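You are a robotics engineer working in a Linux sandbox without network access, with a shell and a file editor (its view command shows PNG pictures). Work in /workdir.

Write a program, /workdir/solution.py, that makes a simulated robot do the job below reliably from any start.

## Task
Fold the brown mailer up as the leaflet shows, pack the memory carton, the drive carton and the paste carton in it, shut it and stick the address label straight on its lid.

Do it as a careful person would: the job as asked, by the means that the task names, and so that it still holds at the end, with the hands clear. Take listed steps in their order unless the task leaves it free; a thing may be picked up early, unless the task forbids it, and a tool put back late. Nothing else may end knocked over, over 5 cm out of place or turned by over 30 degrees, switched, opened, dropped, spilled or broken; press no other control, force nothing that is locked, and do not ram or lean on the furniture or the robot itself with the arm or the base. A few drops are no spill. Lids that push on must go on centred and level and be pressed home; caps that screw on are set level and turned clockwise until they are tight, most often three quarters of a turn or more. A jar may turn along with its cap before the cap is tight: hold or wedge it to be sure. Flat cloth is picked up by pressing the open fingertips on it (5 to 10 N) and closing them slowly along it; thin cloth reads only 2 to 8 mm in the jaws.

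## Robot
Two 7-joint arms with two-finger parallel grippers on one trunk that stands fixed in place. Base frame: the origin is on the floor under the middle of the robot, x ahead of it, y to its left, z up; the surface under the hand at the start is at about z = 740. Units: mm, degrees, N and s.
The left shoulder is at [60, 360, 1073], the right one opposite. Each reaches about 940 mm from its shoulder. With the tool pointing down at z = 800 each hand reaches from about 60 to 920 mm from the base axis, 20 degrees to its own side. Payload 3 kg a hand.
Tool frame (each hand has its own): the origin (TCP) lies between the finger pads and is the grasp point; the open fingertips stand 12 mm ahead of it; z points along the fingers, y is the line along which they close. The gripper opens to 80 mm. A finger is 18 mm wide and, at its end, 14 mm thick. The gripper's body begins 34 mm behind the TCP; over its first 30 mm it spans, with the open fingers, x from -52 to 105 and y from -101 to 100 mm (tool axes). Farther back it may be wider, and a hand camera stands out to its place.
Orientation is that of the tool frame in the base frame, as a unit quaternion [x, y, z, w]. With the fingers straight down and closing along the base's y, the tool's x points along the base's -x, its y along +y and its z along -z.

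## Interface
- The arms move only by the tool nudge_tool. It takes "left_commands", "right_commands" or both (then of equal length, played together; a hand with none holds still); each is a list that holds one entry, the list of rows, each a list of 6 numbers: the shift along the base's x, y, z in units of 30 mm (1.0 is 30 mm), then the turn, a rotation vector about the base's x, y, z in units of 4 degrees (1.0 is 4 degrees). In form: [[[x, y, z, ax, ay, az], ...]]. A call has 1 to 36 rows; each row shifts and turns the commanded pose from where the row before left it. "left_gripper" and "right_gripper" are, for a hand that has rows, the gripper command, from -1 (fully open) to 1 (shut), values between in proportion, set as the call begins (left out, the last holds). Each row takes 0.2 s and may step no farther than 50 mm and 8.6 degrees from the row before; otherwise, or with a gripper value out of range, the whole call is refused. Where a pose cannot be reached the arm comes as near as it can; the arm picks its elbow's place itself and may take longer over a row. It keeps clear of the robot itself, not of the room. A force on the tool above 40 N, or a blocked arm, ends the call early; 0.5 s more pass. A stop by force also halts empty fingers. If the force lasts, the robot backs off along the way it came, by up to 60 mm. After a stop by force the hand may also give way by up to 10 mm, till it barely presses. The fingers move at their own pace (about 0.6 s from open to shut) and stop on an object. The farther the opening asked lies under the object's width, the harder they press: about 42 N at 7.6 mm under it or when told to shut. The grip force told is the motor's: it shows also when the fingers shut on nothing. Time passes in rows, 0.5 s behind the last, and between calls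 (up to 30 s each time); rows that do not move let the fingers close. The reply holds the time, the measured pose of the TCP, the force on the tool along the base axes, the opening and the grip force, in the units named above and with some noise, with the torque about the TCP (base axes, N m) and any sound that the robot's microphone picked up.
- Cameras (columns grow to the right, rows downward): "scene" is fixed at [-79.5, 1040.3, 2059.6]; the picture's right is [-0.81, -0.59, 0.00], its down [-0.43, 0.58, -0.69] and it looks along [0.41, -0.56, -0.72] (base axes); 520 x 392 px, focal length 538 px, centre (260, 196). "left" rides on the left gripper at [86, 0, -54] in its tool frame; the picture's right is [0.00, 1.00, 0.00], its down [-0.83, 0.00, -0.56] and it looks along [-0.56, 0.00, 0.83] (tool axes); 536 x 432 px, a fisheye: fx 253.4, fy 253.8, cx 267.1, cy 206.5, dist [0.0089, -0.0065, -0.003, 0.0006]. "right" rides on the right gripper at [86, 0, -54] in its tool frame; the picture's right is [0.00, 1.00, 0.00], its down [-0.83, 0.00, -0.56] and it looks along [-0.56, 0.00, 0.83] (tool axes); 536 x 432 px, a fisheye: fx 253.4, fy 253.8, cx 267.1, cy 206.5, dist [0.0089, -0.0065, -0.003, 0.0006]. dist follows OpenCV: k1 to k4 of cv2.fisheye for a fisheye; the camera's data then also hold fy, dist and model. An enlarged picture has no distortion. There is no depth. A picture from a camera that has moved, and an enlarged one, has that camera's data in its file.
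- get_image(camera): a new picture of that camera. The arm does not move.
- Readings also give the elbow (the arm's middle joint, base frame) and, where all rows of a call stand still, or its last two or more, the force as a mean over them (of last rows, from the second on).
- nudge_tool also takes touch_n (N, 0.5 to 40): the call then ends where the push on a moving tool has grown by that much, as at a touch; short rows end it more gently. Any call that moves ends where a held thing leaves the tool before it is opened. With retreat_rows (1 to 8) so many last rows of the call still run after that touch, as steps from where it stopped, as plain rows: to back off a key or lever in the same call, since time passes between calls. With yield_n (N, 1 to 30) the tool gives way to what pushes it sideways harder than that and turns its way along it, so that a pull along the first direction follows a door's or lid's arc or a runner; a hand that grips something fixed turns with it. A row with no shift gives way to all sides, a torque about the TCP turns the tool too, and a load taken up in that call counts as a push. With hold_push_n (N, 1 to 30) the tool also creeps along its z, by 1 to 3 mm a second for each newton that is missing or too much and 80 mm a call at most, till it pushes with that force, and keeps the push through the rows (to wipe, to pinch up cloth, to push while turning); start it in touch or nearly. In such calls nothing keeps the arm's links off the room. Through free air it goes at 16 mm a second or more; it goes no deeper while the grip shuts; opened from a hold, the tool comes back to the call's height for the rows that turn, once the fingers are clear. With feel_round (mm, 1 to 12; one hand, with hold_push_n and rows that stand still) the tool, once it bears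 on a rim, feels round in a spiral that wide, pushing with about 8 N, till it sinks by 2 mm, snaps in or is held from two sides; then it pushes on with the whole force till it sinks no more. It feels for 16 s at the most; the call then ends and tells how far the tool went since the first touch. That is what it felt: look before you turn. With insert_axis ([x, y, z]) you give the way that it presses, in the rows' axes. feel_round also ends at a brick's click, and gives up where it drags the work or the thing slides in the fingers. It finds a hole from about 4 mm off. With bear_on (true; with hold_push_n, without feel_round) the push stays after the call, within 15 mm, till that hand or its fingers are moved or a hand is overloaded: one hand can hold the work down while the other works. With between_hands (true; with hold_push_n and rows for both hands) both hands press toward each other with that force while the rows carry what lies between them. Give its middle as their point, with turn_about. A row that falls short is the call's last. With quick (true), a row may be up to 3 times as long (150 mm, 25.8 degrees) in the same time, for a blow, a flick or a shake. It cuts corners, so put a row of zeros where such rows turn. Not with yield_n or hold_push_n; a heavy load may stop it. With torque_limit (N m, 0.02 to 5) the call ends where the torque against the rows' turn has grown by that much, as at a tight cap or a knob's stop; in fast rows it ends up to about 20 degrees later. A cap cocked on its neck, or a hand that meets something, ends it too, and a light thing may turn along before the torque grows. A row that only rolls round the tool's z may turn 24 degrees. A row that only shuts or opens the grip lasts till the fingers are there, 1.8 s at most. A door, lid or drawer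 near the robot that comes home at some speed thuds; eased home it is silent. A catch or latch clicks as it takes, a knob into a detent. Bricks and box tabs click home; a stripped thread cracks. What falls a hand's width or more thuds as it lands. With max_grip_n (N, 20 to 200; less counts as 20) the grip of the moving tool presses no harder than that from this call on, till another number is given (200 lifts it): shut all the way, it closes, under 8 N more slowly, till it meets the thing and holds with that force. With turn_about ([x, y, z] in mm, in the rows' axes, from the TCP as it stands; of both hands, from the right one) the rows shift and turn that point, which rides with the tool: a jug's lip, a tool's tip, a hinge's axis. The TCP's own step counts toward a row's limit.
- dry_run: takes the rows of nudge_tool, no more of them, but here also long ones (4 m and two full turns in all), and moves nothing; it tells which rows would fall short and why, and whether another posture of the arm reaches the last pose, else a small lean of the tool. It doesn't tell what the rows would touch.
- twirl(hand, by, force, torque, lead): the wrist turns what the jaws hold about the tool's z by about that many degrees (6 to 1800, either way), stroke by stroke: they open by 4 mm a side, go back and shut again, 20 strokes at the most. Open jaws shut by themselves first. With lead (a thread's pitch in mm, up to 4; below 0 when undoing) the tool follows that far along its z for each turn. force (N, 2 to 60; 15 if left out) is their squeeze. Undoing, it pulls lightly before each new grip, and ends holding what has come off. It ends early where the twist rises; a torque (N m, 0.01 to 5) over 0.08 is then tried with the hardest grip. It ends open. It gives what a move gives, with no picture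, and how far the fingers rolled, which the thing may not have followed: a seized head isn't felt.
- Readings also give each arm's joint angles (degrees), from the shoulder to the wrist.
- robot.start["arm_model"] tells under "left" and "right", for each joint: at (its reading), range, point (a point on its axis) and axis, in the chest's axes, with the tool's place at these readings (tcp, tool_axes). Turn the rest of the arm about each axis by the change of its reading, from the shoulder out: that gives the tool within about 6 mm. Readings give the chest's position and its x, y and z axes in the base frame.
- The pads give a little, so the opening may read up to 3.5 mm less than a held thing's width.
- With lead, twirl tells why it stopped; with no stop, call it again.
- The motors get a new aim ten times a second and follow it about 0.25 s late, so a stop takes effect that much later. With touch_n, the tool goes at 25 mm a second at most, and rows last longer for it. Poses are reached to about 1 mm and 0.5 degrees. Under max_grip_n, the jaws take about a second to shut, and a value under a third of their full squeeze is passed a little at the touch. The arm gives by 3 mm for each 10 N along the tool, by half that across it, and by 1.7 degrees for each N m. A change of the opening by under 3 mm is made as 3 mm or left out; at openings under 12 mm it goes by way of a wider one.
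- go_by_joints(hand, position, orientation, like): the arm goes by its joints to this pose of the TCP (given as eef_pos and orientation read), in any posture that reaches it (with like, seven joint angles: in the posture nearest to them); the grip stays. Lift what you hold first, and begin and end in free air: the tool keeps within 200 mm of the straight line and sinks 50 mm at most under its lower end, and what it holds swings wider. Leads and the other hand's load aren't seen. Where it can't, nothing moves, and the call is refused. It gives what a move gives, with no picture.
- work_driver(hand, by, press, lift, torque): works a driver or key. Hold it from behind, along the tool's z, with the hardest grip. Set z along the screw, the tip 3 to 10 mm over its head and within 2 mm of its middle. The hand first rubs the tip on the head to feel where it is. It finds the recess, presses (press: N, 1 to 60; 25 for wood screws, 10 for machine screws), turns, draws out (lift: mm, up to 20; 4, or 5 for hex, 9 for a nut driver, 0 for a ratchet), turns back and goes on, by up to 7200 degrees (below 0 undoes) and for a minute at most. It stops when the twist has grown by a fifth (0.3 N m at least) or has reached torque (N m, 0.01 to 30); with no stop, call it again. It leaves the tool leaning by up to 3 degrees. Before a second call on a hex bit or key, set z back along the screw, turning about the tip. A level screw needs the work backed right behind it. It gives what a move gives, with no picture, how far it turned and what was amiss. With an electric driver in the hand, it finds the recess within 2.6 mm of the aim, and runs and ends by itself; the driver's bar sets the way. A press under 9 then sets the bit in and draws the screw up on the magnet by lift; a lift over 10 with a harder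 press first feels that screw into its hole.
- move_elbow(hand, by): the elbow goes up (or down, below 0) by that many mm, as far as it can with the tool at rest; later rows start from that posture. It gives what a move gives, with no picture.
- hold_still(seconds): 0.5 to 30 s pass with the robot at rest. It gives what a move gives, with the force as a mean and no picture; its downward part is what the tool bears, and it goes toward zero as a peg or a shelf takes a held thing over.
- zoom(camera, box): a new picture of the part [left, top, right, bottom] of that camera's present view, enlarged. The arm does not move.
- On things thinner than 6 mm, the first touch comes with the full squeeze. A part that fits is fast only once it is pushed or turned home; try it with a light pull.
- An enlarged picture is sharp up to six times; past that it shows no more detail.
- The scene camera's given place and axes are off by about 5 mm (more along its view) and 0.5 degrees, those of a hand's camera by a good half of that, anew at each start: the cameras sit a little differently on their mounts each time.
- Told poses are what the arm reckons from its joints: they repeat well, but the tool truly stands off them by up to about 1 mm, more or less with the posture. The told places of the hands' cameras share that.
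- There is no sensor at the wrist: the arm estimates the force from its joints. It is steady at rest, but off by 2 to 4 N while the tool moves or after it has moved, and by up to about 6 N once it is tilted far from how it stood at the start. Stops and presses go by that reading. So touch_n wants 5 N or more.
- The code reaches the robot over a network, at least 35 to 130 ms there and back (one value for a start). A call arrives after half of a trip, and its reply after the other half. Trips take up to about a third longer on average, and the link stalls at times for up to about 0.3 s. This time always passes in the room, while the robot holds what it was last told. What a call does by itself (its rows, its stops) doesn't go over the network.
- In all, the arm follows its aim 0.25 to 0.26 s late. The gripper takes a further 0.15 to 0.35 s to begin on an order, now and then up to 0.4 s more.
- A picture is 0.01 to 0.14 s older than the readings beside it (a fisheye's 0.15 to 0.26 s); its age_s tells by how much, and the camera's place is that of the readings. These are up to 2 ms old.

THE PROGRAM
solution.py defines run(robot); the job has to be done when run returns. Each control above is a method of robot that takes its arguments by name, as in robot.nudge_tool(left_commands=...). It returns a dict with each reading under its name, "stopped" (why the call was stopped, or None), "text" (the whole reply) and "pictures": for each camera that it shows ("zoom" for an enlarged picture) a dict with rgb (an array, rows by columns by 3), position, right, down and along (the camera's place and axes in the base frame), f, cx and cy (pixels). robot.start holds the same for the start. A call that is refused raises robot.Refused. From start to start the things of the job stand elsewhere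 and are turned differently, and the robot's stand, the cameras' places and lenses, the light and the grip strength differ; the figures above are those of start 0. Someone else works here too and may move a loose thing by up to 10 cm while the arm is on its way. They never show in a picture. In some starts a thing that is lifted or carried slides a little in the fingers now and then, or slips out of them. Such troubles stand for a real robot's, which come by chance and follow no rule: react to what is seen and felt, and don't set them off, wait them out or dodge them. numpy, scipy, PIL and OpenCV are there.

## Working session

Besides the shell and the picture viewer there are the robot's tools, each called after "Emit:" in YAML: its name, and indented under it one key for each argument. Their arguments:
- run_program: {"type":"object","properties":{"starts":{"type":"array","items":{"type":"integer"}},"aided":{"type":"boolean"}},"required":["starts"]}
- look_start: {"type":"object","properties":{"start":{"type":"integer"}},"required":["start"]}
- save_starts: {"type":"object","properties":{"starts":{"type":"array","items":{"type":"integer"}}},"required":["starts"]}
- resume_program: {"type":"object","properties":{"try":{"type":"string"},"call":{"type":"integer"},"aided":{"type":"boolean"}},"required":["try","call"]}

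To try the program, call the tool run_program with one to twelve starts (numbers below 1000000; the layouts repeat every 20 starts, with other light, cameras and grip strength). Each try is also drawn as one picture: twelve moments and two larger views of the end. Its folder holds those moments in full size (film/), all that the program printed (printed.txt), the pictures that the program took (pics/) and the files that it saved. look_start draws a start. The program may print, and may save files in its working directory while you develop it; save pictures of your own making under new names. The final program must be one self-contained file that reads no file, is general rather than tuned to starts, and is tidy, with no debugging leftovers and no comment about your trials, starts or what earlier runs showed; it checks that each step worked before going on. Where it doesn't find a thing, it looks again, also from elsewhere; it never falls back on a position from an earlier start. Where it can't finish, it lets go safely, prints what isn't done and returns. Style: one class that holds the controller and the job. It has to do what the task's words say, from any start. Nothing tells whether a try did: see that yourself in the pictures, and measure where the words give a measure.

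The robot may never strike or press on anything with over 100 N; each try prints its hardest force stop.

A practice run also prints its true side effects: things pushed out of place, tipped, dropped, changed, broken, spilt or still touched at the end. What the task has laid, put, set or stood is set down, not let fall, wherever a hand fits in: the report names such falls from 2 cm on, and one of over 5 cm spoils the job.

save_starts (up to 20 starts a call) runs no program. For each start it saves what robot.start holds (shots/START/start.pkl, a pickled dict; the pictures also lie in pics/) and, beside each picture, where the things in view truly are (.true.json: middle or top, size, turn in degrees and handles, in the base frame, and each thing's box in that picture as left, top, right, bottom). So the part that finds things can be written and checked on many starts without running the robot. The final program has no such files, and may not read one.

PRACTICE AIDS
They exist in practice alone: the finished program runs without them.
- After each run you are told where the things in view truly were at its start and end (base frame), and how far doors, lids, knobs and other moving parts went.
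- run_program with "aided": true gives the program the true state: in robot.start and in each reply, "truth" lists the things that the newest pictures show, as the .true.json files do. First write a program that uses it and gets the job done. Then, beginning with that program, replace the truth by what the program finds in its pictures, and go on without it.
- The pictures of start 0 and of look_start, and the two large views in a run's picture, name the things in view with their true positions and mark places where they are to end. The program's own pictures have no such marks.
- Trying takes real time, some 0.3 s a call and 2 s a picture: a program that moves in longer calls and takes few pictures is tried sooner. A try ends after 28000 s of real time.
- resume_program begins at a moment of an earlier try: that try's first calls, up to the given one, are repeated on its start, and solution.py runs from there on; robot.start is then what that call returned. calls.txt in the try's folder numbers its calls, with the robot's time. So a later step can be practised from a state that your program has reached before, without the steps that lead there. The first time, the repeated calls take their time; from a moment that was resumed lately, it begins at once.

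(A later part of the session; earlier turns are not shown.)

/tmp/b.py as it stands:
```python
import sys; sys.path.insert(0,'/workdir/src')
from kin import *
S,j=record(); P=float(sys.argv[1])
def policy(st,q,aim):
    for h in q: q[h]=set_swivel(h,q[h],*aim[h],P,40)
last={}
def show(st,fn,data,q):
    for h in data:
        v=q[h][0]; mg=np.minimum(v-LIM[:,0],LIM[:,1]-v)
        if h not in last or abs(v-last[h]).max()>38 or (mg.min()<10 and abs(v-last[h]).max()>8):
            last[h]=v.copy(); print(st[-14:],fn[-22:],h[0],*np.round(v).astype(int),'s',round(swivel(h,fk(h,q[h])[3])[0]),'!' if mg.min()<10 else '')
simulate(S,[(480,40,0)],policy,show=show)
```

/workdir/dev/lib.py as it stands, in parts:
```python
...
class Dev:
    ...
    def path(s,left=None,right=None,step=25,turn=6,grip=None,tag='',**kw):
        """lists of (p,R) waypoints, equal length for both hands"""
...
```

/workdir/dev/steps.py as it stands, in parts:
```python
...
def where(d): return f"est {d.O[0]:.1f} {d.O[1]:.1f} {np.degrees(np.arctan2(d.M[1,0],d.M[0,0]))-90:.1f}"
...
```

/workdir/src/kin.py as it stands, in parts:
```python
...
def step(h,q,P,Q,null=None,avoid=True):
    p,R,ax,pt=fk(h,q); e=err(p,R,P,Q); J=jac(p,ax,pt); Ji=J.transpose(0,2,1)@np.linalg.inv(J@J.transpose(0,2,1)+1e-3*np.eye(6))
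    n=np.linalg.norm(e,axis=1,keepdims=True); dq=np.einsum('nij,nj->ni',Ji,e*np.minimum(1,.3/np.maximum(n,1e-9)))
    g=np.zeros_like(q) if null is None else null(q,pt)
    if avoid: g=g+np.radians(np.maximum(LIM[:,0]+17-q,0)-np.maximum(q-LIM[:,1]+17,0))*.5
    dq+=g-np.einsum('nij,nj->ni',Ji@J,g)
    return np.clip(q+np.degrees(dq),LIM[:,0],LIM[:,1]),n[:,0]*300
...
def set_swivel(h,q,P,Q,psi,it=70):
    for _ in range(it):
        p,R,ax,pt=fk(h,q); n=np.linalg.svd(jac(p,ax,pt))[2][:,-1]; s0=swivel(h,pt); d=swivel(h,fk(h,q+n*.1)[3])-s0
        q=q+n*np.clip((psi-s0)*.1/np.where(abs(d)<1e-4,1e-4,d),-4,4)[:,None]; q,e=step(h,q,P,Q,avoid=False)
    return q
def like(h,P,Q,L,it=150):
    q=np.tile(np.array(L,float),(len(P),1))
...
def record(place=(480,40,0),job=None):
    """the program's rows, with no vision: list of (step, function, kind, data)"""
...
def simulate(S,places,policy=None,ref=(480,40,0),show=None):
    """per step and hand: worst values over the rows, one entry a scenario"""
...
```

```bash
cd /workdir; python3 - <<'E'
import re
s=open('src/kin.py').read()
s=s.replace("""        q=q+n*np.clip((psi-s0)*.1/np.where(abs(d)<1e-4,1e-4,d),-4,4)[:,None]; q,e=step(h,q,P,Q,avoid=False)
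""","""        q=q+n*np.clip((psi-s0)*.1/np.where(abs(d)<1e-4,1e-4,d),-4,4)[:,None]; q,e=step(h,q,P,Q,avoid=False)
        f=(q[:,1]<0)&(q[:,0]>30)&(q[:,2]<-17); q[f,0]-=180; q[f,1]*=-1; q[f,2]+=180
""")
open('src/kin.py','w').write(s)
E
cat > /tmp/c.py <<'E'
import sys; sys.path.insert(0,'/workdir/src')
from kin import *
S,j=record()
W=[(x,y,h) for x in(420,480,540) for y in(-50,40,140) for h in(-12,0,18)]; PS=[20,35,50,65,80]
psi=np.repeat(PS,len(W)); places=W*len(PS)
def policy(st,q,aim):
    for h in q: q[h]=set_swivel(h,q[h],*aim[h],psi,60)
out=simulate(S,places,policy); pickle.dump(out,open('/tmp/out.pkl','wb'))
def wh(o,h,sl):
    b=o[h,'lim'][sl]>-8
    return f"{b.sum():2d}j{np.bincount(o[h,'which'][sl][b].astype(int)).argmax()}" if b.any() else ' -  '
for st,o in out.items():
    s=st[-16:].ljust(17)
    for i,p in enumerate(PS):
        sl=slice(i*len(W),(i+1)*len(W))
        s+='|'+' '.join(f"{wh(o,h,sl)}/{(o[h,'rate'][sl]>22).sum():<2d}" if (h,'lim') in o else '       ' for h in 'lr')+f" g{(o['gap'][sl]<15).sum():<2d}"
    print(s)
E
python3 /tmp/c.py; python3 /tmp/b.py 50 | tail -52
```

```text
The mailer is folded, packed, shut and labelled.
365 calls 670 s
find the things  | -  /5   -  /8  g0 | -  /5   -  /8  g0 | -  /5   -  /8  g0 | -  /5   -  /8  g0 | -  /5   -  /8  g0 
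make room        |         -  /1  g0 |         -  /0  g0 |         -  /0  g0 |         -  /0  g0 |         -  /0  g0 
e the front wall | -  /12  5j3/12 g11| -  /6   3j4/7  g0 | -  /1   2j4/2  g0 | -  /0   -  /0  g0 | -  /0   -  /0  g0 
re there is room | -  /0   4j3/4  g0 | -  /0   1j3/2  g0 | -  /0   -  /0  g0 | -  /0   -  /0  g0 | -  /0   -  /0  g0 
e left front ear |14j4/13         g0 | 9j4/6          g0 | 8j4/0          g0 | 8j4/0          g0 | 8j4/0          g0 
 right front ear | 5j4/8   9j4/5  g0 | 4j4/5   4j4/2  g0 | 2j4/0   2j4/0  g0 | 1j4/0   2j4/0  g0 | 1j4/0   2j4/0  g0 
he left back ear | 5j4/6   2j3/3  g3 | 5j4/4   2j3/0  g2 | 2j4/0   -  /0  g0 | 2j4/0   -  /0  g0 | 2j4/0   -  /0  g0 
e right back ear | 1j6/7   3j3/7  g3 | 3j6/1   2j3/5  g1 | -  /0   -  /0  g0 | -  /0   -  /0  g0 | -  /0   1j2/0  g0 
se the back wall | 4j3/7  21j2/13 g1 | 4j3/3  27j2/10 g2 | 1j4/0  27j2/11 g3 | 1j4/0  27j2/8  g2 | 6j2/0  27j2/8  g1 
ld the left wall |10j3/13         g2 |11j6/11         g2 | 9j4/1          g0 | 6j4/0          g0 | 7j4/0          g0 
d the right wall | 8j6/0  12j6/12 g3 | 9j6/0  11j6/13 g2 | 1j4/0  14j7/15 g3 | 1j2/0  16j7/12 g1 |15j2/0  15j7/13 g2 
he memory carton | 6j6/1  14j4/11 g1 | 6j6/0  13j4/11 g1 | 4j6/0  15j2/6  g1 | 3j4/0  15j2/3  g0 | 2j4/0  14j2/5  g0 
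the drive carton | 6j6/0  10j6/5  g0 | 8j6/0   9j2/2  g0 | 5j4/0  13j2/3  g1 | 3j4/0  14j2/1  g0 | 2j4/0  13j2/2  g0 
the paste carton | 6j6/0   9j6/4  g0 | 8j6/0  11j6/4  g0 | 5j4/0  14j2/6  g0 | 3j4/0  15j2/4  g0 | 2j4/0  15j2/2  g0 
d the right wing | 6j6/2  27j2/1  g0 | 7j6/0  27j2/2  g0 | 4j5/0  27j2/1  g0 | 3j4/0  27j2/2  g0 | 3j4/0  27j2/1  g0 
ld the left wing | 6j2/1   4j2/1  g0 | 7j6/2   9j2/0  g0 | 5j2/0  13j2/0  g0 |14j2/0  11j2/0  g0 |27j2/1  11j2/0  g0 
shut the lid     |10j4/9  27j7/0  g3 |11j4/11 27j7/0  g3 |10j4/12 20j2/0  g3 | 9j4/9  25j2/0  g4 | 8j4/6  27j2/1  g4 
ick the label on |26j5/2  15j4/13 g9 |27j5/3  15j4/9  g6 |27j5/2  19j2/10 g8 |27j5/1  18j2/7  g7 |26j5/2  18j4/9  g8 
 the back wall raise_back r -70 99 68 135 -3 23 -117 s 94 !
 the back wall raise_back r -53 83 75 125 47 -1 -99 s 78 
 the back wall raise_back r -22 66 50 85 20 64 -65 s 45 
 the back wall raise_back/stand_lid r -48 54 75 140 22 2 -107 s 51 
 the left wall hover/hop l -73 34 76 147 -58 40 51 s 33 
 the left wall fold_wall/crease_wall l -21 30 60 129 -59 64 77 s 25 
 the left wall fold_wall/crease_wall l -62 19 84 145 -48 36 60 s 19 
 the left wall fold_wall l -81 63 60 151 -54 11 26 s 58 
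 the left wall fold_wall l -41 40 47 148 -48 -8 48 s 30 
 the left wall fold_wall l 5 24 19 140 -49 14 69 s 8 
 the left wall fold_wall l -19 -9 30 161 9 19 3 s -5 
 the left wall away/hop l -16 3 23 140 -2 37 -81 s 1 
the right wall hover/hop l -82 84 82 142 -53 35 -56 s 82 
the right wall hover/hop r 0 9 20 147 -7 25 26 s 3 
the right wall fold_wall/crease_wall r -39 18 62 153 33 3 -12 s 16 
the right wall fold_wall/crease_wall r 68 24 -24 122 -19 50 57 s -9 
the right wall fold_wall r 35 17 -17 145 100 43 -69 s -5 
the right wall fold_wall r 63 25 -18 135 56 12 -6 s -8 
the right wall fold_wall r 78 -11 -63 156 -32 24 44 s 10 
the right wall away/hop r 121 -24 -104 135 -34 44 -49 s 23 
 memory carton pack/release l -62 52 76 140 13 18 -99 s 50 
 memory carton round_lid/hop r -58 53 71 132 -70 54 -30 s 49 
 memory carton round_lid/hop r -75 31 81 161 -76 31 66 s 31 
 memory carton pack r -11 47 61 119 -63 44 88 s 40 
 memory carton pack r -72 29 82 151 -60 34 62 s 29 
e drive carton round_lid/hop r -62 63 74 130 -78 57 1 s 60 
e drive carton round_lid/hop r -61 54 71 145 -89 55 79 s 51 
e drive carton pack/set_down r -22 61 66 120 -79 62 89 s 53 
e drive carton pack r -75 52 85 149 -77 54 70 s 52 
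e paste carton round_lid/hop r -42 60 63 105 -70 60 92 s 51 
e paste carton round_lid/hop r -62 49 67 146 -87 44 77 s 46 
e paste carton pack r -21 53 70 122 -70 56 89 s 48 
e paste carton pack r -74 44 84 150 -73 47 68 s 44 
the right wing fold_wing r -90 85 77 147 -64 44 -50 s 83 
the right wing fold_wing r -75 99 71 131 -37 32 -79 s 94 !
 the left wing fold_wing/take_tuck r -64 44 80 136 59 37 -133 s 43 
shut the lid fork_lid/hop l -7 51 50 69 -3 115 -46 s 37 
shut the lid shut_lid/fork_lid r -63 99 78 149 16 -13 -198 s 98 !
shut the lid shut_lid/fork_lid r -79 94 74 157 8 -4 -190 s 95 !
shut the lid shut_lid/fork_lid r -78 43 82 150 39 28 -126 s 43 
shut the lid shut_lid l -16 28 51 126 -21 48 -41 s 22 
k the label on take_label/hop l -78 49 88 135 -60 61 -42 s 50 
k the label on take_label/hop l -70 38 72 121 -46 55 29 s 37 
k the label on stick_label/take_label l 24 15 -24 144 -164 28 -76 s -6 !
k the label on stick_label/take_label l 3 19 -5 135 -164 25 -86 s -1 !
k the label on stick_label/take_label l -22 20 18 135 -164 24 -98 s 6 !
k the label on stick_label/take_label l -68 28 60 134 -158 19 -136 s 24 !
k the label on stick_label/take_label l -90 16 82 137 -154 10 -133 s 17 !
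k the label on stick_label l 48 9 -8 138 -89 24 -148 s -1 
k the label on stick_label r 1 61 53 62 -31 90 -134 s 45 
k the label on stick_label l 36 -16 -20 165 -122 18 -137 s 5 !
k the label on stick_label r -12 40 55 116 -45 48 -111 s 32 
```

```bash
cd /workdir; sh(){ awk -F'[][]' -v a=$2 -v b=$3 '$2>=a && $2<=b' runs/073_start$1/log.txt | sed -e 's/logged\///; s/fold_wall\///; s/ j[-0-9,]* / /; s/heard: //' | cut -c1-${4:-190}; }; sh 100 243 275; echo; sh 107 242 266
```

```text
[244] t380 crease_wall l(-0.7,140.2,113.0) F(-0,-2,-1) w3 LBE=84 LFE=88 LIW=6 LOW=49 LWT=39 L=13 RBE=85 RLW=2 |err [ 0.9 -2.2 -0.2] t0 
[245] t382 crease_wall/grip l(-0.3,140.5,112.5) F(-1,2,-0) w58 LBE=84 LFE=88 LIW=6 LOW=47 LWT=39 L=13 RBE=85 RLW=2 |err [ 0.9 -2.2 -0.2] t0 
[246] t383 crease_wall l(-0.8,135.8,159.5) F(-1,1,1) w58 LBE=84 LFE=88 LIW=6 LOW=47 LWT=39 L=13 RBE=85 RLW=2 |err [ 0.9 -2.2 -0.2] t0 
[247] t386 _run_code/fold_wall l(-6.4,202.3,79.5) F(-0,2,1) w58 LBE=84 LFE=88 LIW=6 LOW=47 LWT=39 L=13 RBE=85 RLW=2 |err [ 0.9 -2.2 -0.2] t0 
[248] t388 _run_code/fold_wall l(-6.3,138.3,67.8) F(1,3,2) w58 LBE=85 LFE=88 LIW=11 LOW=61 LWT=75 L=13 RBE=85 RLW=2 |err [ 1.9 -2.2 -0.2] t0 
[249] t389 _run_code/fold_wall l(-6.8,93.2,77.6) F(1,3,0) w58 FW=79 LBE=89 LFE=89 LIW=10 LOW=88 LWT=66 L=13 RLW=2 |err [ 1.9 -1.2 -0.2] t0 
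[250] t393 _run_code/fold_wall l(-6.6,73.5,71.8) F(-2,4,5) w58 BW=85 LBE=92 LFE=98 LIW=23 LOW=90 LWT=75 L=13 RLW=2 |err [ 2.9 -1.2 -1.2] t0 
[251] t394 _run_code/fold_wall l(-6.3,78.4,51.2) F(-1,2,4) w40 FW=80 LBE=90 LFE=94 LIW=66 LOW=90 LWT=71 L=13 RLW=3 |err [ 1.9  0.8 -1.2] t0 
[252] t396 _run_code/fold_wall l(-6.1,87.4,47.2) F(-1,3,1) w24 FW=80 LBE=90 LFE=91 LIW=88 LOW=90 LWT=70 L=13 RLW=2 |err [ 1.9 -0.2 -1.2] t0 
[253] t397 seat_wall l(-6.5,95.7,45.8) F(-1,4,2) w9 FW=81 LBE=90 LFE=90 LIW=111 LOW=90 LWT=69 L=13 RLW=2 |err [ 1.9 -1.2 -0.2] t0 
[254] t399 seat_wall/press_down/push l(-6.2,95.5,45.5) F(-1,4,15) w9 FW=81 LBE=90 LFE=90 LIW=111 LOW=90 LWT=69 L=13 RLW=2 |err [ 1.9 -1.2 -0.2] t0 
[255] t400 seat_wall l(-6.7,93.7,40.2) F(-0,4,3) w14 FW=82 LBE=90 LFE=90 LIW=104 LOW=90 LWT=70 L=12 RLW=2 |err [ 1.9 -1.2 -0.2] t0 
[255] t400 ** STOP seat_wall row 3 (left hand): the force on the tool passed its limit at 40 
[256] t401 seat_wall l(-6.9,93.4,40.1) F(-0,3,3) w30 FW=82 LBE=90 LFE=90 LIW=93 LOW=90 LWT=71 L=12 RLW=2 |err [ 1.9 -1.2 -0.2] t0 
[257] t403 _run_code/fold_wall l(-6.1,86.1,46.1) F(-0,5,2) w31 FW=81 LBE=89 LFE=90 LIW=84 LOW=89 LWT=65 L=11 RLW=2 |err [-0.1 -0.2 -1.2] t0 
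[258] t406 push l(-5.7,84.9,39.6) F(-3,12,21) w31 FW=81 LBE=96 LFE=94 LIW=82 LOW=91 LWT=74 L=11 RLW=2 |err [-0.1  0.8 -1.2] t0 
[259] t408 _run_code/fold_wall l(-6.6,86.0,43.9) F(-1,5,-1) w26 FW=81 LBE=90 LFE=92 LIW=90 LOW=90 LWT=68 L=10 RLW=3 |err [-0.1 -0.2 -1.2] t0 
[260] t410 seat_wall l(-6.7,94.6,44.0) F(0,3,0) w9 FW=82 LBE=90 LFE=90 LIW=112 LOW=90 LWT=68 L=10 RLW=3 |err [-0.1 -0.2 -1.2] t0 
[261] t411 seat_wall/press_down/push l(-6.2,94.2,43.6) F(-3,9,21) w9 FW=82 LBE=90 LFE=90 LIW=112 LOW=90 LWT=68 L=10 RLW=3 |err [-0.1 -0.2 -1.2] t0 
[262] t412 seat_wall l(-6.3,92.8,40.1) F(2,2,4) w13 FW=82 LBE=90 LFE=90 LIW=105 LOW=90 LWT=70 L=10 RLW=2 |err [-0.1 -0.2 -0.2] t0 
[262] t412 ** STOP seat_wall row 3 (left hand): the force on the tool passed its limit at 40 
[263] t414 seat_wall l(-6.4,92.6,40.3) F(0,1,0) w30 FW=82 LBE=89 LFE=89 LIW=94 LOW=89 LWT=69 L=9 RLW=2 |err [-0.1 -1.2 -0.2] t0 
[264] t416 _run_code/fold_wall l(-6.2,86.0,46.4) F(0,2,-1) w31 FW=81 LBE=89 LFE=89 LIW=85 LOW=89 LWT=64 L=9 RLW=2 |err [-1.1  0.8 -1.2] t0 
[265] t419 push l(-6.1,85.4,39.8) F(-2,13,21) w30 FW=81 LBE=96 LFE=94 LIW=86 LOW=91 LWT=72 L=9 RLW=2 |err [-1.1  0.8 -1.2] t0 
[266] t420 _run_code/fold_wall l(-6.8,86.4,44.0) F(0,5,-4) w25 FW=81 LBE=90 LFE=93 LIW=90 LOW=90 LWT=69 L=10 RLW=3 |err [-0.1 -0.2 -1.2] t1 
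[267] t422 seat_wall l(-6.5,93.7,44.2) F(0,3,1) w9 FW=81 LBE=90 LFE=90 LIW=111 LOW=90 LWT=69 L=10 RLW=3 |err [ 0.9  0.8 -1.2] t2 
[268] t424 seat_wall/press_down/push l(-7.0,92.9,41.4) F(-2,6,21) w9 FW=82 LBE=90 LFE=90 LIW=112 LOW=90 LWT=68 L=9 RLW=3 |err [-0.1  1.8 -1.2] t0 
[269] t424 seat_wall l(-7.5,92.3,40.5) F(-1,3,2) w11 FW=82 LBE=90 LFE=90 LIW=110 LOW=90 LWT=68 L=9 RLW=3 |err [-0.1  0.8 -1.2] t0 
[269] t424 ** STOP seat_wall row 3 (left hand): the force on the tool passed its limit at 40 
[270] t427 seat_wall l(-7.3,92.5,40.7) F(0,-0,1) w30 FW=82 LBE=89 LFE=89 LIW=96 LOW=89 LWT=69 L=9 RLW=2 |err [-0.1 -0.2 -0.2] t0 
[271] t428 _run_code/fold_wall l(-6.5,92.6,45.5) F(1,0,-0) w40 FW=82 LBE=89 LFE=89 LIW=89 LOW=88 LWT=66 L=9 RLW=2 |err [-1.1 -0.2 -0.2] t0 
[272] t429 _run_code/fold_wall l(-6.6,92.8,115.9) F(0,1,-1) w40 FW=80 LBE=85 LFE=86 LIW=65 LOW=51 LWT=47 L=9 |err [-1.1 -0.2 -0.2] t0 
[273] t431 _run_code/fold_wall l(-25.1,259.7,159.2) F(1,1,0) w40 BW=88 LIW=65 LWT=47 L=9 RBE=84 RFE=90 RLW=2 |err [-1.1 -0.2 -0.2] t0 
[274] t434 check_fold/away/hop l(59.9,254.0,179.0) F(-2,2,-0) w40 BW=88 LIW=65 LWT=47 L=9 RBE=84 RFE=90 RLW=2 |err [-1.1 -0.2 -0.2] t0 

[242] t378 crease_wall l(-0.3,140.4,112.5) F(-1,-1,0) w3 LBE=85 LFE=88 LIW=43 LOW=49 LWT=4 L=9 RBE=84 RLW=17 |err [-1.3  1.9  0.2] t0 
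[243] t380 crease_wall/grip l(-0.8,140.7,112.3) F(1,-1,-1) w58 LBE=85 LFE=88 LIW=43 LOW=45 LWT=4 L=9 RBE=84 RLW=17 |err [-1.3  1.9  0.2] t0 
[244] t381 crease_wall l(-0.7,137.0,159.8) F(-0,0,-0) w58 LBE=85 LFE=88 LIW=43 LOW=44 LWT=4 L=9 RBE=84 RLW=17 |err [-1.3  0.9  0.2] t0 
[245] t383 _run_code/fold_wall l(-7.3,202.8,79.2) F(1,-1,1) w58 LBE=85 LFE=88 LIW=43 LOW=44 LWT=4 L=9 RBE=84 RLW=17 |err [-1.3  1.9  0.2] t0 
[246] t385 _run_code/fold_wall l(-6.5,137.6,68.4) F(1,-1,1) w58 LBE=87 LFE=88 LIW=85 LOW=60 LWT=11 L=9 RBE=84 RLW=17 |err [-1.3  1.9  0.2] t0 
[247] t387 _run_code/fold_wall l(-7.1,93.0,76.5) F(-1,-0,0) w58 FW=86 LBE=89 LFE=89 LIW=77 LOW=88 LWT=10 L=8 RLW=17 |err [-1.3  1.9  0.2] t0 
[248] t388 _run_code/fold_wall l(-6.0,72.4,71.1) F(-0,0,2) w58 FW=86 LBE=90 LFE=90 LIW=92 LOW=90 LWT=13 L=8 RLW=17 |err [-1.3  1.9  0.2] t0 
[249] t390 _run_code/fold_wall l(-6.8,78.7,50.4) F(-1,1,2) w40 FW=86 LBE=89 LFE=89 LIW=125 LOW=88 LWT=14 L=8 RLW=17 |err [-1.3  1.9  0.2] t0 
[250] t391 _run_code/fold_wall l(-6.7,86.4,47.3) F(-0,-3,1) w25 FW=86 LBE=90 LFE=90 LIW=138 LOW=90 LWT=17 L=9 RLW=17 |err [-0.3 -0.1  0.2] t0 
[251] t393 seat_wall l(-6.6,93.8,46.9) F(-0,-4,1) w13 FW=86 LBE=90 LFE=90 LIW=128 LOW=90 LWT=44 L=9 RLW=17 |err [-0.3 -1.1  1.2] t1 
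[252] t395 seat_wall/press_down/push l(-6.0,94.5,43.0) F(-0,-2,20) w9 FW=86 LBE=90 LFE=90 LIW=121 LOW=90 LWT=59 L=9 RLW=17 |err [-0.3 -0.1  1.2] t0 
[253] t396 seat_wall l(-5.9,93.9,41.5) F(-1,-1,4) w13 FW=86 LBE=90 LFE=90 LIW=112 LOW=90 LWT=64 L=9 RLW=17 |err [-1.3 -0.1  1.2] t0 
[253] t396 ** STOP seat_wall row 3 (left hand): the force on the tool passed its limit at 40 
[254] t398 seat_wall l(-6.3,93.9,42.2) F(-0,-1,2) w30 FW=86 LBE=89 LFE=89 LIW=108 LOW=89 LWT=56 L=9 RLW=17 |err [-0.3 -0.1  0.2] t0 
[255] t400 _run_code/fold_wall l(-6.0,86.6,45.6) F(-1,0,0) w31 FW=86 LBE=89 LFE=89 LIW=105 LOW=88 LWT=45 L=8 RLW=17 |err [-1.3  0.9  0.2] t0 
[256] t403 push l(-5.3,85.4,38.8) F(-6,8,24) w31 FW=86 LBE=92 LFE=92 LIW=73 LOW=90 LWT=90 L=8 RLW=17 |err [-2.3  1.9  0.2] t0 
[257] t404 _run_code/fold_wall l(-6.7,84.9,45.0) F(0,2,-2) w26 FW=86 LBE=90 LFE=90 LIW=94 LOW=90 LWT=64 L=8 RLW=17 |err [-0.3  1.9  0.2] t0 
[258] t406 seat_wall l(-7.3,93.0,44.9) F(1,1,-2) w9 FW=86 LBE=90 LFE=90 LIW=112 LOW=90 LWT=68 L=8 RLW=17 |err [-0.3  1.9  0.2] t0 
[259] t407 seat_wall/press_down/push l(-7.2,92.9,44.8) F(-3,3,21) w9 FW=86 LBE=90 LFE=90 LIW=112 LOW=90 LWT=68 L=8 RLW=17 |err [-0.3  1.9  0.2] t0 
[260] t409 seat_wall l(-7.6,91.4,38.8) F(-6,-0,31) w12 FW=88 LBE=90 LFE=90 LIW=86 LOW=90 LWT=93 L=8 RLW=17 |err [-0.3  1.9  0.2] t0 click, click
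[261] t412 seat_wall l(-7.6,92.2,38.8) F(1,-2,0) w30 FW=88 LBE=90 LFE=90 LIW=87 LOW=90 LWT=92 L=7 RLW=17 |err [-1.3  0.9  0.2] t0 
[262] t413 _run_code/fold_wall l(-7.3,92.3,38.7) F(-4,-2,11) w40 FW=88 LBE=90 LFE=90 LIW=87 LOW=90 LWT=92 L=7 RLW=17 |err [-2.3  0.9  0.2] t0 
[263] t414 _run_code/fold_wall l(-6.5,94.5,105.1) F(-0,-1,0) w40 FW=88 LBE=90 LFE=90 LIW=87 LOW=90 LWT=92 L=7 RLW=17 |err [-2.3  0.9  0.2] t0 
[264] t416 _run_code/fold_wall l(-25.5,259.6,159.8) F(-0,-1,-0) w40 BW=91 FW=88 LWT=92 L=7 RBE=84 RFE=89 RLW=17 |err [-2.3  0.9  0.2] t0 
[265] t419 check_fold/away/hop l(60.4,254.7,179.5) F(-2,-1,-1) w40 BW=91 FW=88 L=7 RBE=84 RFE=89 RLW=17 |err [-2.3  0.9  0.2] t0 
```

```bash
cd /workdir; grep -n -i -E "seat|10\.5|grip\(.*,1[01]" dev/e*.py dev/steps*.py | cut -c1-220 | head -30; for s in 100 103 104 107 108 118 119; do echo -n "$s: "; grep -E "raise_front/bend|raise_front/release|check_fold.*FW=" runs/073_start$s/log.txt | grep -o "FW=[0-9]*" | tr '\n' ' '; echo; done
```

```text
dev/e3.py:21:        if a<90: p=V(-56.5-69.5*np.cos(t)-10.5,v,69.5*np.sin(t)-4)
dev/e31.py:3:    if not seat(d,1):
dev/e31.py:5:        if not seat(d,1): return
dev/e31.py:9:    if not seat(d,-1): palm(d,-1); seat(d,-1)
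dev/e4.py:20:        if a<90: p=V(-56.5-69.5*np.cos(t)-10.5,v,max(13,69.5*np.sin(t)-4))
dev/steps.py:129:    push(d,W,-Z,9,[d.cmd[W]]*8,"seated")
dev/steps.py:163:def seat(d,sd):
dev/steps.py:165:    push(d,W,-Z,20,[d.cmd[W]]*7,'seat'); news(d)
dev/steps.py:185:    d.p(L,[hold_lid(d,1,87,2)],step=5); push(d,L,-Z,9,[d.cmd[L]]*8,'seated'); attach(d,L)
dev/steps.py:236:    push(d,L,-Z,9,[d.cmd[L]]*8,'seated'); attach(d,L)
dev/steps.py:241:    release(d,L,44,80); push(d,Rr,-Z,9,[d.cmd[Rr]]*8,'seated')
dev/steps_old.py:51:    f=push(d,h,axis(0),8,[low]*8,'seat')
100: FW=16 FW=16 FW=16 FW=44 FW=135 FW=139 FW=79 FW=79 FW=79 FW=86 FW=86 FW=86 FW=86 FW=80 
103: FW=16 FW=16 FW=16 FW=44 FW=134 FW=147 FW=86 FW=86 FW=86 FW=86 FW=86 FW=86 FW=86 FW=86 
104: FW=16 FW=16 FW=16 FW=43 FW=134 FW=147 FW=87 FW=87 FW=87 FW=86 FW=86 FW=86 FW=86 FW=86 
107: FW=16 FW=16 FW=16 FW=44 FW=136 FW=148 FW=87 FW=87 FW=87 FW=86 FW=86 FW=86 FW=86 FW=86 FW=88 
108: FW=16 FW=16 FW=16 FW=42 FW=135 FW=137 FW=78 
118: FW=17 FW=17 FW=16 FW=48 FW=135 FW=148 FW=88 FW=88 FW=88 FW=86 FW=86 FW=86 FW=86 FW=86 
119: FW=16 FW=16 FW=16 FW=43 FW=135 FW=148 FW=87 FW=87 FW=87 FW=86 FW=86 FW=86 FW=86 FW=86 
```

```bash
cd /workdir; for d in $(ls -d runs/0[2-7]*); do n=$(grep -l -i "click" $d/printed.txt $d/log.txt 2>/dev/null | head -1); [ -n "$n" ] && echo "$d $(grep -c -i click $n)"; done | tr '\n' ';'; sed -n '/^def seat/,/^def /p;/^def wall/,/^def /p' dev/steps.py | cut -c1-240
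```

```text
runs/063_start11 6;runs/073_start107 2;def seat(d,sd):
    W=HAND[sd]
    push(d,W,-Z,20,[d.cmd[W]]*7,'seat'); news(d)
    p,R=d.pose(W); d.cmd[W]=p,R
    d.p(W,[(p-Z*6,R)]+[(p-Z*9,R)]*4,grip={W:12.5},tag='open13'); news(d)
    d.p(W,[d.cmd[W]]*3,grip={W:30},tag='open30'); news(d)
    d.p(W,[(d.pose(W)[0]+Z*6,R)],step=4,tag='eased'); news(d)
    return d.T[('left' if sd>0 else 'right')+' inner wall']['now']+d.T[('left' if sd>0 else 'right')+' wall top']['now']>170
def palm(d,sd):
```

```bash
cd /workdir; for s in 100 108 104; do grep -E "raise_front/bend" runs/073_start$s/log.txt | tail -4 | sed -e 's/logged\///' | cut -c1-200; grep -E "pin/bear" runs/073_start$s/log.txt | sed -n 2p | cut -c1-150; done; grep -B3 -A1 -i click runs/063_start11/printed.txt | cut -c1-200 | head -40; for d in runs/0[2-6]*; do grep -l -E "LWT|RWT" $d/printed.txt; done | tr '\n' ' '
```

```text
[70] t102 raise_front/bend/push r(-111.9,-80.2,63.1) F(-6,-1,-1) w0 j13,141,-11,19,-35 BW=7 FW=44 |err [ 0.7 -0.3 -0.8] t7 
[71] t104 raise_front/bend r(-31.7,-81.2,56.3) F(-6,0,1) w0 j20,133,-4,14,-52 BW=4 FW=135 |err [ 1.5  0.5 -0.5] t4 
[72] t106 raise_front/bend/push r(-25.8,-81.7,49.3) F(-0,-1,4) w0 j19,132,-5,14,-51 FW=139 RFE=-6 |err [-2.5  0.5 -1.5] t0 
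[74] t111 raise_front/bend r(-111.5,-81.3,88.4) F(-2,0,-1) w0 j18,143,-7,20,-40 FW=79 |err [-2.5  0.5 -1.5] t0 
[67] t96 raise_front/pin/bear l(120.4,45.0,16.3) F(-0,-0,22) w80 j4,124,46,20,-109 FW=16 |err [ 1.7 -0.3  0.2] t0 
[71] t106 raise_front/bend r(-32.2,-81.6,56.2) F(-5,1,3) w0 j102,165,102,58,-123 BW=4 FW=135 |err [ 1.9  1.6 -0.7] t4 
[72] t108 raise_front/bend/push r(-26.7,-83.5,50.5) F(-1,0,4) w0 j104,164,103,59,-124 FW=137 RFE=-5 |err [-2.1  3.6 -2.7] t0 
[74] t114 raise_front/bend r(-103.3,-79.8,72.4) F(-1,-1,0) w0 j92,174,89,35,-104 FW=78 |err [-10.1   1.6  -3.7] t0 right hand out of reach, approached as far as the arm can: row 5 (row 5: joint 4 at i
[74] t114 ** SHORT raise_front/bend right hand out of reach, approached as far as the arm can: r
[67] t98 raise_front/pin/bear l(120.0,45.2,17.1) F(0,-2,23) w80 j17,123,21,8,-70 FW=16 |err [ 2.6  0.9 -0.8] t0 
[79] t111 raise_front/bend/push l(-110.8,81.1,63.4) F(-7,-1,1) w0 j13,158,-6,12,-70 BW=7 FW=43 |err [-0.9  1.1  1.5] t7 
[80] t113 raise_front/bend l(-31.8,80.7,56.3) F(-3,-1,2) w0 j22,145,8,15,-88 BW=3 FW=134 |err [0.  0.9 1.1] t3 
[81] t117 raise_front/bend/push l(-20.4,81.5,40.1) F(-11,-0,17) w0 j20,142,6,14,-87 FW=147 LFE=-22 |err [-2.  -0.1  2.1] t0 
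[83] t123 raise_front/bend l(-109.4,80.9,90.7) F(-1,-2,1) w0 j22,159,5,15,-79 FW=87 LFE=-13 |err [-2.  -0.1  2.1] t0 
[63] t88 raise_front/pin/bear r(61.5,-41.9,16.8) F(-2,-2,21) w80 j11,103,22,18,-70  |err [ 0.9  1.2 -0.1] t0 
[2] seat t274 l(-5.1,94.8,45.0) F(-6,4,21) w9 j-69,20 BW=88 FW=86 LFE=90 LIW=120 LOW=90 LWT=60 L=10 RBE=86 RFE=90 RLW=3 | M [481, 74, 741] -90 t0  
    NEW ["left joints allow a turn about the tool's z of: [290.0, -40.0]"]
  !! 3 left err 2.9 0.4 heard: click, click
[3] open13 t276 l(-5.1,93.2,38.4) F(-4,-1,29) w13 j-72,22 BW=89 FW=88 LFE=90 LIW=90 LOW=90 LWT=91 L=9 RBE=86 RFE=90 RLW=2 | M [481, 74, 741] -90 t0  heard: click, click
    NEW ['heard: click, click']
[4] open30 t278 l(-5.2,93.4,38.8) F(-1,-1,-1) w30 j-72,22 BW=89 FW=88 LFE=90 LIW=90 LOW=90 LWT=90 L=9 RBE=86 RFE=90 RLW=2 | M [481, 74, 742] -90 t0  
--

    NEW ["right joints allow a turn about the tool's z of: [120.0, -290.0]", 'stopped in row 3 (right hand): the held thing left the tool; the commanded pose is now the measured one']
[50] seat t356 r(-6.3,-96.5,44.6) F(-3,-8,19) w9 j44,20 BW=89 FW=88 LWT=89 RBE=90 RFE=90 RIW=122 RLW=2 ROW=90 RWT=58 | M [484, 75, 742] -90 t0  
  !! 51 right err 3.6 0.3 heard: click, click
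[51] open13 t357 r(-6.4,-94.1,38.3) F(-5,-5,25) w15 j45,20 BW=89 FW=89 LWT=89 RBE=90 RFE=90 RIW=90 RLW=2 ROW=90 RWT=91 | M [484, 75, 742] -90 t0  heard: click, click
    NEW ['heard: click, click']
[52] open30 t360 r(-6.9,-95.2,38.9) F(0,1,1) w30 j44,20 BW=90 FW=89 LWT=89 RBE=90 RFE=90 RIW=90 RLW=2 ROW=90 RWT=89 | M [484, 73, 742] -90 t0  
runs/020_start14/printed.txt runs/021_start14/printed.txt runs/022_start11/printed.txt runs/028_start14/printed.txt runs/030_start14/printed.txt runs/052_start11/printed.txt runs/056_start11/printed.txt runs/057_start11/printed.txt runs/058_start11/printed.txt runs/060_start11/printed.txt runs/060_start31/printed.txt runs/060_start51/printed.txt runs/061_start11/printed.txt runs/062_start11/printed.txt runs/063_start11/printed.txt runs/065_start11/printed.txt runs/067_start11/printed.txt runs/068_start11/printed.txt runs/069_start11/printed.txt 
```

```bash
cd /workdir; grep -h -E "\*\* STOP" runs/073_start*/log.txt | sed -e 's/the force on the tool passed its limit at/F/' | cut -c1-100 | awk '{$1="";$2="";$3="";$4=""; print}' | sort | uniq -c | sort -rn | head -30; for d in 056 057 058 060 061 062; do grep -h -E "seat|open1|pinch|palm" runs/${d}_start11/printed.txt | sed -e 's/| M.*t[0-9]//; s/ j[-0-9,]* / /' | cut -c1-150 | head -5; echo; done
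```

```text
      4     seat_wall row 3 (left hand): F 40
      2     push row 6 (left hand): F 40
      1     shut_lid row 2 (left hand): F 40
      1     seat_wall row 4 (right hand): F 46
      1     seat_wall row 3 (right hand): F 43
      1     seat_wall row 2 (right hand): F 40
      1     push row 4 (right hand): F 40
      1     loosen row 2 (left hand): F 40
      1     hop row 2 (left hand): F 57
      1     fold_wall row 4 (right hand): F 47
      1     fold_wall row 4 (right hand): F 45
      1     fold_front_ear row 3 (left hand): the arm was blocked (arm near the other arm);
      1     crease_wall row 17 (left hand): F 48
      1     crease_wall row 15 (left hand): F 41
      1     crease_wall row 14 (left hand): F 42
      1     crease_wall row 14 (left hand): F 41
[6] seated t219 r(45.4,-83.3,169.5) F(1,-1,6) w3 BW=86 LBE=74 LFE=78 L=12 RBE=75   
[37] pinch t271 l(-6.4,93.9,44.8) F(-0,-7,1) w9 BW=88 FW=82 LBE=90 LFE=90 LIW=122 LOW=90 LWT=57 L=10 RBE=74 RLW=17   

[10] palm10 t274 l(-7.1,81.4,44.2) F(-2,-2,10) w41 BW=88 FW=80 LBE=90 LFE=90 LIW=132 LOW=90 LWT=13 L=9 RBE=74 RFE=75 RLW=17   
[11] palm18 t276 l(-7.1,81.4,44.0) F(-1,-1,18) w41 BW=89 FW=80 LBE=90 LFE=90 LIW=132 LOW=90 LWT=13 L=9 RBE=74 RFE=75 RLW=17   
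[16] palm20 t282 l(-5.7,92.9,42.1) F(-3,-5,20) w11 BW=88 FW=80 LFE=90 LIW=122 LOW=90 LWT=54 L=10 RBE=74 RFE=75 RLW=17   
[17] pinch t283 l(-5.7,94.1,41.8) F(-4,-2,18) w9 BW=88 FW=81 LFE=90 LIW=122 LOW=90 LWT=58 L=9 RBE=74 RFE=75 RLW=17   

[7] palm15 t274 l(-0.3,90.3,77.2) F(-1,-0,16) w27 BW=88 FW=87 LBE=89 LFE=91 LIW=118 LOW=80 LWT=2 L=9 RLW=17   
[8] palm28 t277 l(-0.2,89.0,75.7) F(-3,-2,26) w26 BW=89 FW=87 LBE=89 LFE=92 LIW=120 LOW=82 LWT=2 L=9 RLW=17   
[16] palm15 t289 l(-0.6,90.4,75.6) F(-3,1,14) w25 BW=87 FW=89 LBE=89 LFE=89 LIW=120 LOW=83 LWT=3 RBE=74 RFE=75   
[17] palm28 t292 l(-0.6,89.0,72.9) F(-5,-4,27) w24 BW=87 FW=89 LBE=89 LFE=89 LIW=122 LOW=84 LWT=5 RBE=74 RFE=75   
[18] pinch t293 l(-0.4,87.9,72.1) F(-3,-6,25) w21 BW=87 FW=89 LBE=89 LFE=89 LIW=133 LOW=87 LWT=-2 RBE=74 RFE=75   

[127] seated t215 r(44.4,-85.1,169.2) F(0,-2,9) w3 LBE=84 LFE=87 L=10 RBE=86 RLW=2   
[160] pinch t271 l(-5.7,94.6,46.9) F(-1,-1,0) w10 FW=86 LBE=90 LFE=90 LIW=126 LOW=90 LWT=50 L=10 RLW=3   
[162] palm t276 l(-5.8,84.1,42.9) F(-1,2,16) w31 FW=86 LBE=89 LFE=89 LIW=108 LOW=89 LWT=46 L=10 RLW=3   
[164] pinch2 t279 l(-6.2,94.7,45.5) F(-1,-1,-1) w9 FW=86 LBE=90 LFE=90 LIW=124 LOW=90 LWT=54 L=9 RLW=2   

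[2] palm t276 l(-6.4,85.0,38.8) F(-5,7,22) w32 FW=86 LBE=90 LFE=91 LIW=73 LOW=90 LWT=90 L=10 RLW=3   
[4] pinch2 t279 l(-5.2,93.6,41.4) F(-0,-2,-2) w9 FW=86 LBE=90 LFE=90 LIW=112 LOW=90 LWT=68 L=10 RLW=3   

[2] seat t275 l(-5.1,94.8,44.9) F(-6,4,25) w9 BW=88 FW=86 LFE=90 LIW=120 LOW=90 LWT=60 L=10 RBE=86 RFE=90 RLW=2   
[3] open13 t277 l(-5.1,94.1,45.2) F(-1,-3,-0) w13 BW=88 FW=86 LFE=90 LIW=122 LOW=90 LWT=53 L=10 RBE=86 RFE=90 RLW=2   
[7] palm t285 l(-5.1,86.4,38.4) F(-5,11,24) w30 BW=88 FW=86 LFE=93 LIW=71 LOW=91 LWT=91 L=10 RBE=86 RFE=90 RLW=3   
[9] pinch2 t290 l(-6.3,92.3,42.0) F(-0,0,-2) w9 BW=88 FW=86 LFE=90 LIW=112 LOW=90 LWT=68 L=10 RBE=86 RFE=90 RLW=4   
[10] seat t292 l(-6.1,92.1,41.5) F(-5,4,25) w9 BW=88 FW=86 LFE=90 LIW=111 LOW=90 LWT=69 L=10 RBE=86 RFE=90 RLW=4   
```

```bash
cd /workdir; sh(){ awk -F'[][]' -v a=$2 -v b=$3 '$2>=a && $2<=b' runs/073_start$1/log.txt | sed -e 's/logged\///; s/fold_wall\///; s/heard: //; s/_run_code\///' | cut -c1-${4:-190}; }; grep -n "=====" runs/073_start107/log.txt | tail -7 | tr '\n' ' '; echo; grep -E "fold_wing" runs/073_start107/log.txt | sed -e 's/logged\///;s/_run_code\///' | cut -c1-175 | head -22; n=$(grep -m1 "STOP fold_wall" runs/073_start100/log.txt | awk -F'[][]' '{print $2}'); sh 100 $((n-3)) $n
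```

```text
240:[267] t420 ===== fold the right wall 287:[318] t507 ===== pack the memory carton 310:[347] t542 ===== pack the drive carton 333:[376] t578 ===== pack the paste carton 357:[406] t610 ===== fold the right wing 371:[423] t633 ===== fold the left wing 412:[468] t700 ===== shut the lid 
[410] t614 fold_wing/take_lid l(57.0,84.0,169.7) F(0,1,0) w50 j-102,135,-47,37,-61 BW=90 LBE=90 LFE=90 LIW=87 LOW=90 LWT=92 RLW=-5 |err [ 1.9  0.2 -0.4] t0 
[412] t616 fold_wing/take_lid l(58.2,83.8,169.4) F(0,0,-1) w3 j-102,135,-47,37,-61 BW=90 LBE=90 LFE=90 LIW=87 LOW=90 LWT=92 RLW=-5 |err [-0.1 -0.8  0.6] t0 
[414] t621 fold_wing r(0.3,-259.6,150.0) F(-1,4,2) w33 j25,132,64,42,-130 BW=90 LBE=90 LFE=90 LIW=87 LOW=90 LWT=92 RLW=-5 |err [-1.1 -0.8  0.6] t0 
[415] t622 fold_wing r(84.6,-189.0,138.6) F(-0,3,1) w0 j29,110,76,58,-143 LBE=90 LIW=87 LOW=90 LWT=92 RBE=90 RLW=-5 RWT=85 |err [-1.1 -0.8  0.6] t0 
[416] t625 fold_wing r(19.0,-103.0,138.0) F(2,2,1) w0 j36,118,88,50,-150 LLW=2 LWT=92 RBE=90 RFE=90 RIW=94 RLW=86 ROW=90 RWT=85 |err [ 2.9 -2.8  2.6] t0 
[417] t626 fold_wing r(29.4,-68.1,137.4) F(-0,2,1) w0 j36,113,88,47,-149 LWT=92 RBE=90 RFE=90 RIW=94 RLW=155 ROW=90 RWT=85 |err [-2.1 -0.8 -0.4] t0 
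[419] t631 fold_wing r(24.4,-156.7,137.9) F(1,5,2) w0 j33,120,84,55,-150 LWT=92 RBE=90 RFE=90 RIW=94 RLW=86 ROW=90 RWT=85 |err [-2.1 -0.8 -0.4] t0 
[424] t635 fold_wing/take_tuck r(57.5,-147.5,240.7) F(-0,4,1) w40 j35,116,81,57,-136 BW=90 LBE=90 LFE=90 LIW=87 LOW=90 LWT=92 RLW=86 |err [ 1.9 -1.4 -0.3] t0 
[425] t637 fold_wing/take_tuck r(56.9,-79.9,222.8) F(1,4,1) w40 j37,111,84,50,-137 BW=90 LBE=90 LFE=90 LIW=87 LOW=90 LWT=92 RLW=86 |err [ 1.9 -1.4 -0.3] t0 
[428] t641 fold_wing/take_tuck/release l(54.0,149.0,213.0) F(1,-1,1) w44 j-96,135,-41,46,-65 LBE=90 LIW=87 LOW=90 LWT=92 RBE=90 RLW=86 RWT=85 |err [ 0.9 -1.4 -0.3] t0 
[430] t645 fold_wing l(84.2,189.0,138.8) F(-0,-1,-0) w0 j-107,125,-19,47,-94 LBE=90 LFE=90 LIW=87 LOW=90 LWT=92 RLW=86 RWT=85 |err [ 0.9 -1.4 -0.3] t0 
[431] t648 fold_wing l(18.9,104.5,138.7) F(2,6,-1) w0 j-110,141,-13,30,-98 BW=90 LBE=90 LFE=90 LIW=87 LLW=4 LOW=90 LWT=92 L=-2 RLW=86 TF=-2 |err [ 22.9  21.6 -16.3] t0 
[432] t649 fold_wing l(28.9,83.9,138.5) F(-11,38,-0) w0 j-110,138,-13,29,-98 BW=90 LBE=90 LFE=90 LIW=87 LLW=3 LOW=90 LWT=92 RLW=86 |err [ 16.9  42.6 -16.3] t2 
[434] t654 fold_wing l(23.0,156.4,139.1) F(1,1,0) w0 j-110,138,-13,38,-100 LBE=90 LFE=90 LIW=87 LOW=90 LWT=92 L=-4 RLW=86 RWT=85 |err [ 27.9  22.6 -16.3] t1 
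[445] t667 fold_wing l(83.4,187.9,137.4) F(-0,1,-0) w0 j-113,150,-16,22,-97 LBE=90 LFE=90 LIW=87 LOW=90 LWT=92 L=-4 RLW=86 RWT=85 |err [ 0. -1.  1.] t1 
[446] t670 fold_wing l(18.0,103.0,137.4) F(3,3,1) w0 j-117,159,-19,2,-95 BW=90 LBE=90 LFE=90 LIW=87 LLW=4 LOW=90 LWT=92 L=-6 RLW=86 |err [ 18.  32. -18.] t1 
[447] t671 fold_wing l(26.8,77.6,136.9) F(-10,32,-4) w0 j-116,156,-18,1,-94 BW=90 LBE=90 LFE=90 LIW=87 LLW=7 LOW=90 LWT=92 L=-4 RLW=86 |err [  8.  57. -18.] t5 
[449] t676 fold_wing l(22.9,155.9,138.3) F(1,-1,-0) w0 j-116,160,-20,13,-96 LBE=90 LFE=90 LIW=87 LLW=2 LOW=90 LWT=92 L=-2 RLW=86 RWT=85 TF=4 |err [ 29.  27. -10.] t9 
[460] t689 fold_wing l(82.8,188.1,137.5) F(1,-1,1) w0 j-115,158,-17,16,-99 LBE=90 LFE=90 LIW=88 LOW=90 LWT=92 L=-2 RLW=86 RWT=85 TF=5 |err [-1. -2.  1.] t8 
[461] t692 fold_wing l(17.4,101.9,137.7) F(2,2,2) w0 j-119,165,-18,-8,-97 FW=90 LBE=90 LFE=90 LIW=88 LLW=90 LOW=90 LWT=92 RLW=86 TF=4 |err [-2.  0.  0.] t10 
[462] t694 fold_wing l(28.5,68.1,137.0) F(-0,1,-2) w0 j-118,161,-17,-12,-95 BW=90 LBE=90 LFE=90 LIW=88 LLW=131 LOW=90 LWT=92 RLW=86 TF=5 |err [-1. -2.  1.] t10 
[464] t698 fold_wing l(22.3,156.2,137.2) F(3,-1,0) w0 j-120,167,-20,4,-99 LBE=90 LFE=90 LIW=88 LLW=72 LOW=90 LWT=92 RLW=86 RWT=85 TF=5 |err [ 0. -3.  2.] t10 
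[313] t502 fold_wall r(-5.9,-137.7,67.5) F(1,-2,0) w58 j-12,142,105,41,-71 LIW=65 L=9 RBE=85 RFE=90 RIW=85 RLW=6 ROW=64 RWT=12 |err [3.3 0.2 0.4] t0 
[314] t503 fold_wall r(-5.8,-93.0,76.8) F(0,-2,-1) w57 j-8,138,101,25,-58 FW=79 L=9 RBE=90 RFE=90 RIW=72 RLW=6 ROW=90 RWT=11 |err [3.3 0.2 0.4] t0 
[315] t505 fold_wall r(-6.2,-73.4,70.6) F(-1,-3,2) w58 j-17,138,58,11,-12 FW=79 L=10 RBE=99 RFE=97 RIW=90 RLW=6 ROW=92 RWT=13 |err [3.3 0.2 0.4] t0 
[316] t506 fold_wall r(-5.3,-76.5,68.6) F(-1,-2,4) w41 j-31,138,40,15,7 FW=79 L=10 RBE=113 RFE=108 RIW=103 RLW=6 ROW=93 RWT=14 |err [ 3.3 -0.8  0.4] t0 
[316] t506 ** STOP fold_wall row 4 (right hand): the force on the tool passed its limit at 45
```

```bash
cd /workdir; for s in 100 103 104 107 108 118 119; do echo -n "$s: "; grep LOOK runs/073_start$s/log.txt | grep -E "/-?[0-9]+$" | sed -E 's/^\[([0-9]+)\].*\] /\1 /; s/left /L/g; s/right /R/g; s/front ear/FE/; s/back ear/BE/; s/outer/OW/; s/inner/IW/; s/wing/W/' | tr '\n' ';' | cut -c1-520; echo; done
```

```text
100: 80 front 76/79;99 LFE 87/88;119 RFE 87/91;131 LBE -1/0;148 LBE 96/84;160 RBE -1/0;178 RBE 84/85;181 RW 1/0;198 RW 59/57;224 LIW 1/0;276 LOW 57/51;289 RIW 2/-0;341 ROW 59/52;

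103: 106 front 82/86;125 LFE 87/89;145 RFE 87/89;157 LBE -1/0;174 LBE 84/85;186 RBE -1/0;203 RBE 84/85;206 RW 0/0;223 RW 60/57;249 LIW 2/1;

104: 55 front -0/0;90 front 84/87;109 LFE 87/89;135 RFE 31/83;153 RFE 87/91;165 LBE -0/0;182 LBE 84/86;194 RBE -0/1;211 RBE 84/85;214 RW 1/0;231 RW 59/57;257 LIW 2/1;281 LOW -0/33 LIW 96/53;291 LOW 25/23 LIW 58/53;

107: 67 front 84/87;86 LFE 87/88;106 RFE 87/90;118 LBE -1/0;136 LBE 84/84;148 RBE -1/0;165 RBE 84/85;168 RW 0/0;185 RW 59/56;211 LIW 2/0;219 LOW -1/-0 LIW 1/0;222 LIW 2/0;267 LOW 90/90;280 RIW 3/0;318 ROW 84/90;423 RW 107/86;438 LW -1/1;444 LW -1/1;453 LW 120/2;459 LW 2/1;468 LW 1/72;476 lid -4/1 tuck 60/6;500 lid 10/8 tuck 70/72;

108: 
118: 95 front 85/88;114 LFE 87/89;134 RFE 87/89;146 LBE -0/0;163 LBE 84/85;175 RBE -1/0;198 RBE 47/53;208 RBE 57/53;224 RBE 49/57;234 RBE 49/57;244 RBE 84/84;247 RW 1/0;264 RW 59/56;290 LIW 3/1;314 LOW -1/27 LIW 96/55;324 LOW -0/21 LIW 97/55;

119: 52 front 84/87;71 LFE 87/88;91 RFE 87/89;103 LBE -1/0;120 LBE 109/85;132 RBE -0/0;150 RBE 84/84;153 RW 1/0;170 RW 59/58;196 LIW 4/1;220 LOW 24/28 LIW 51/52;231 LOW -1/31 LIW 109/52;
```

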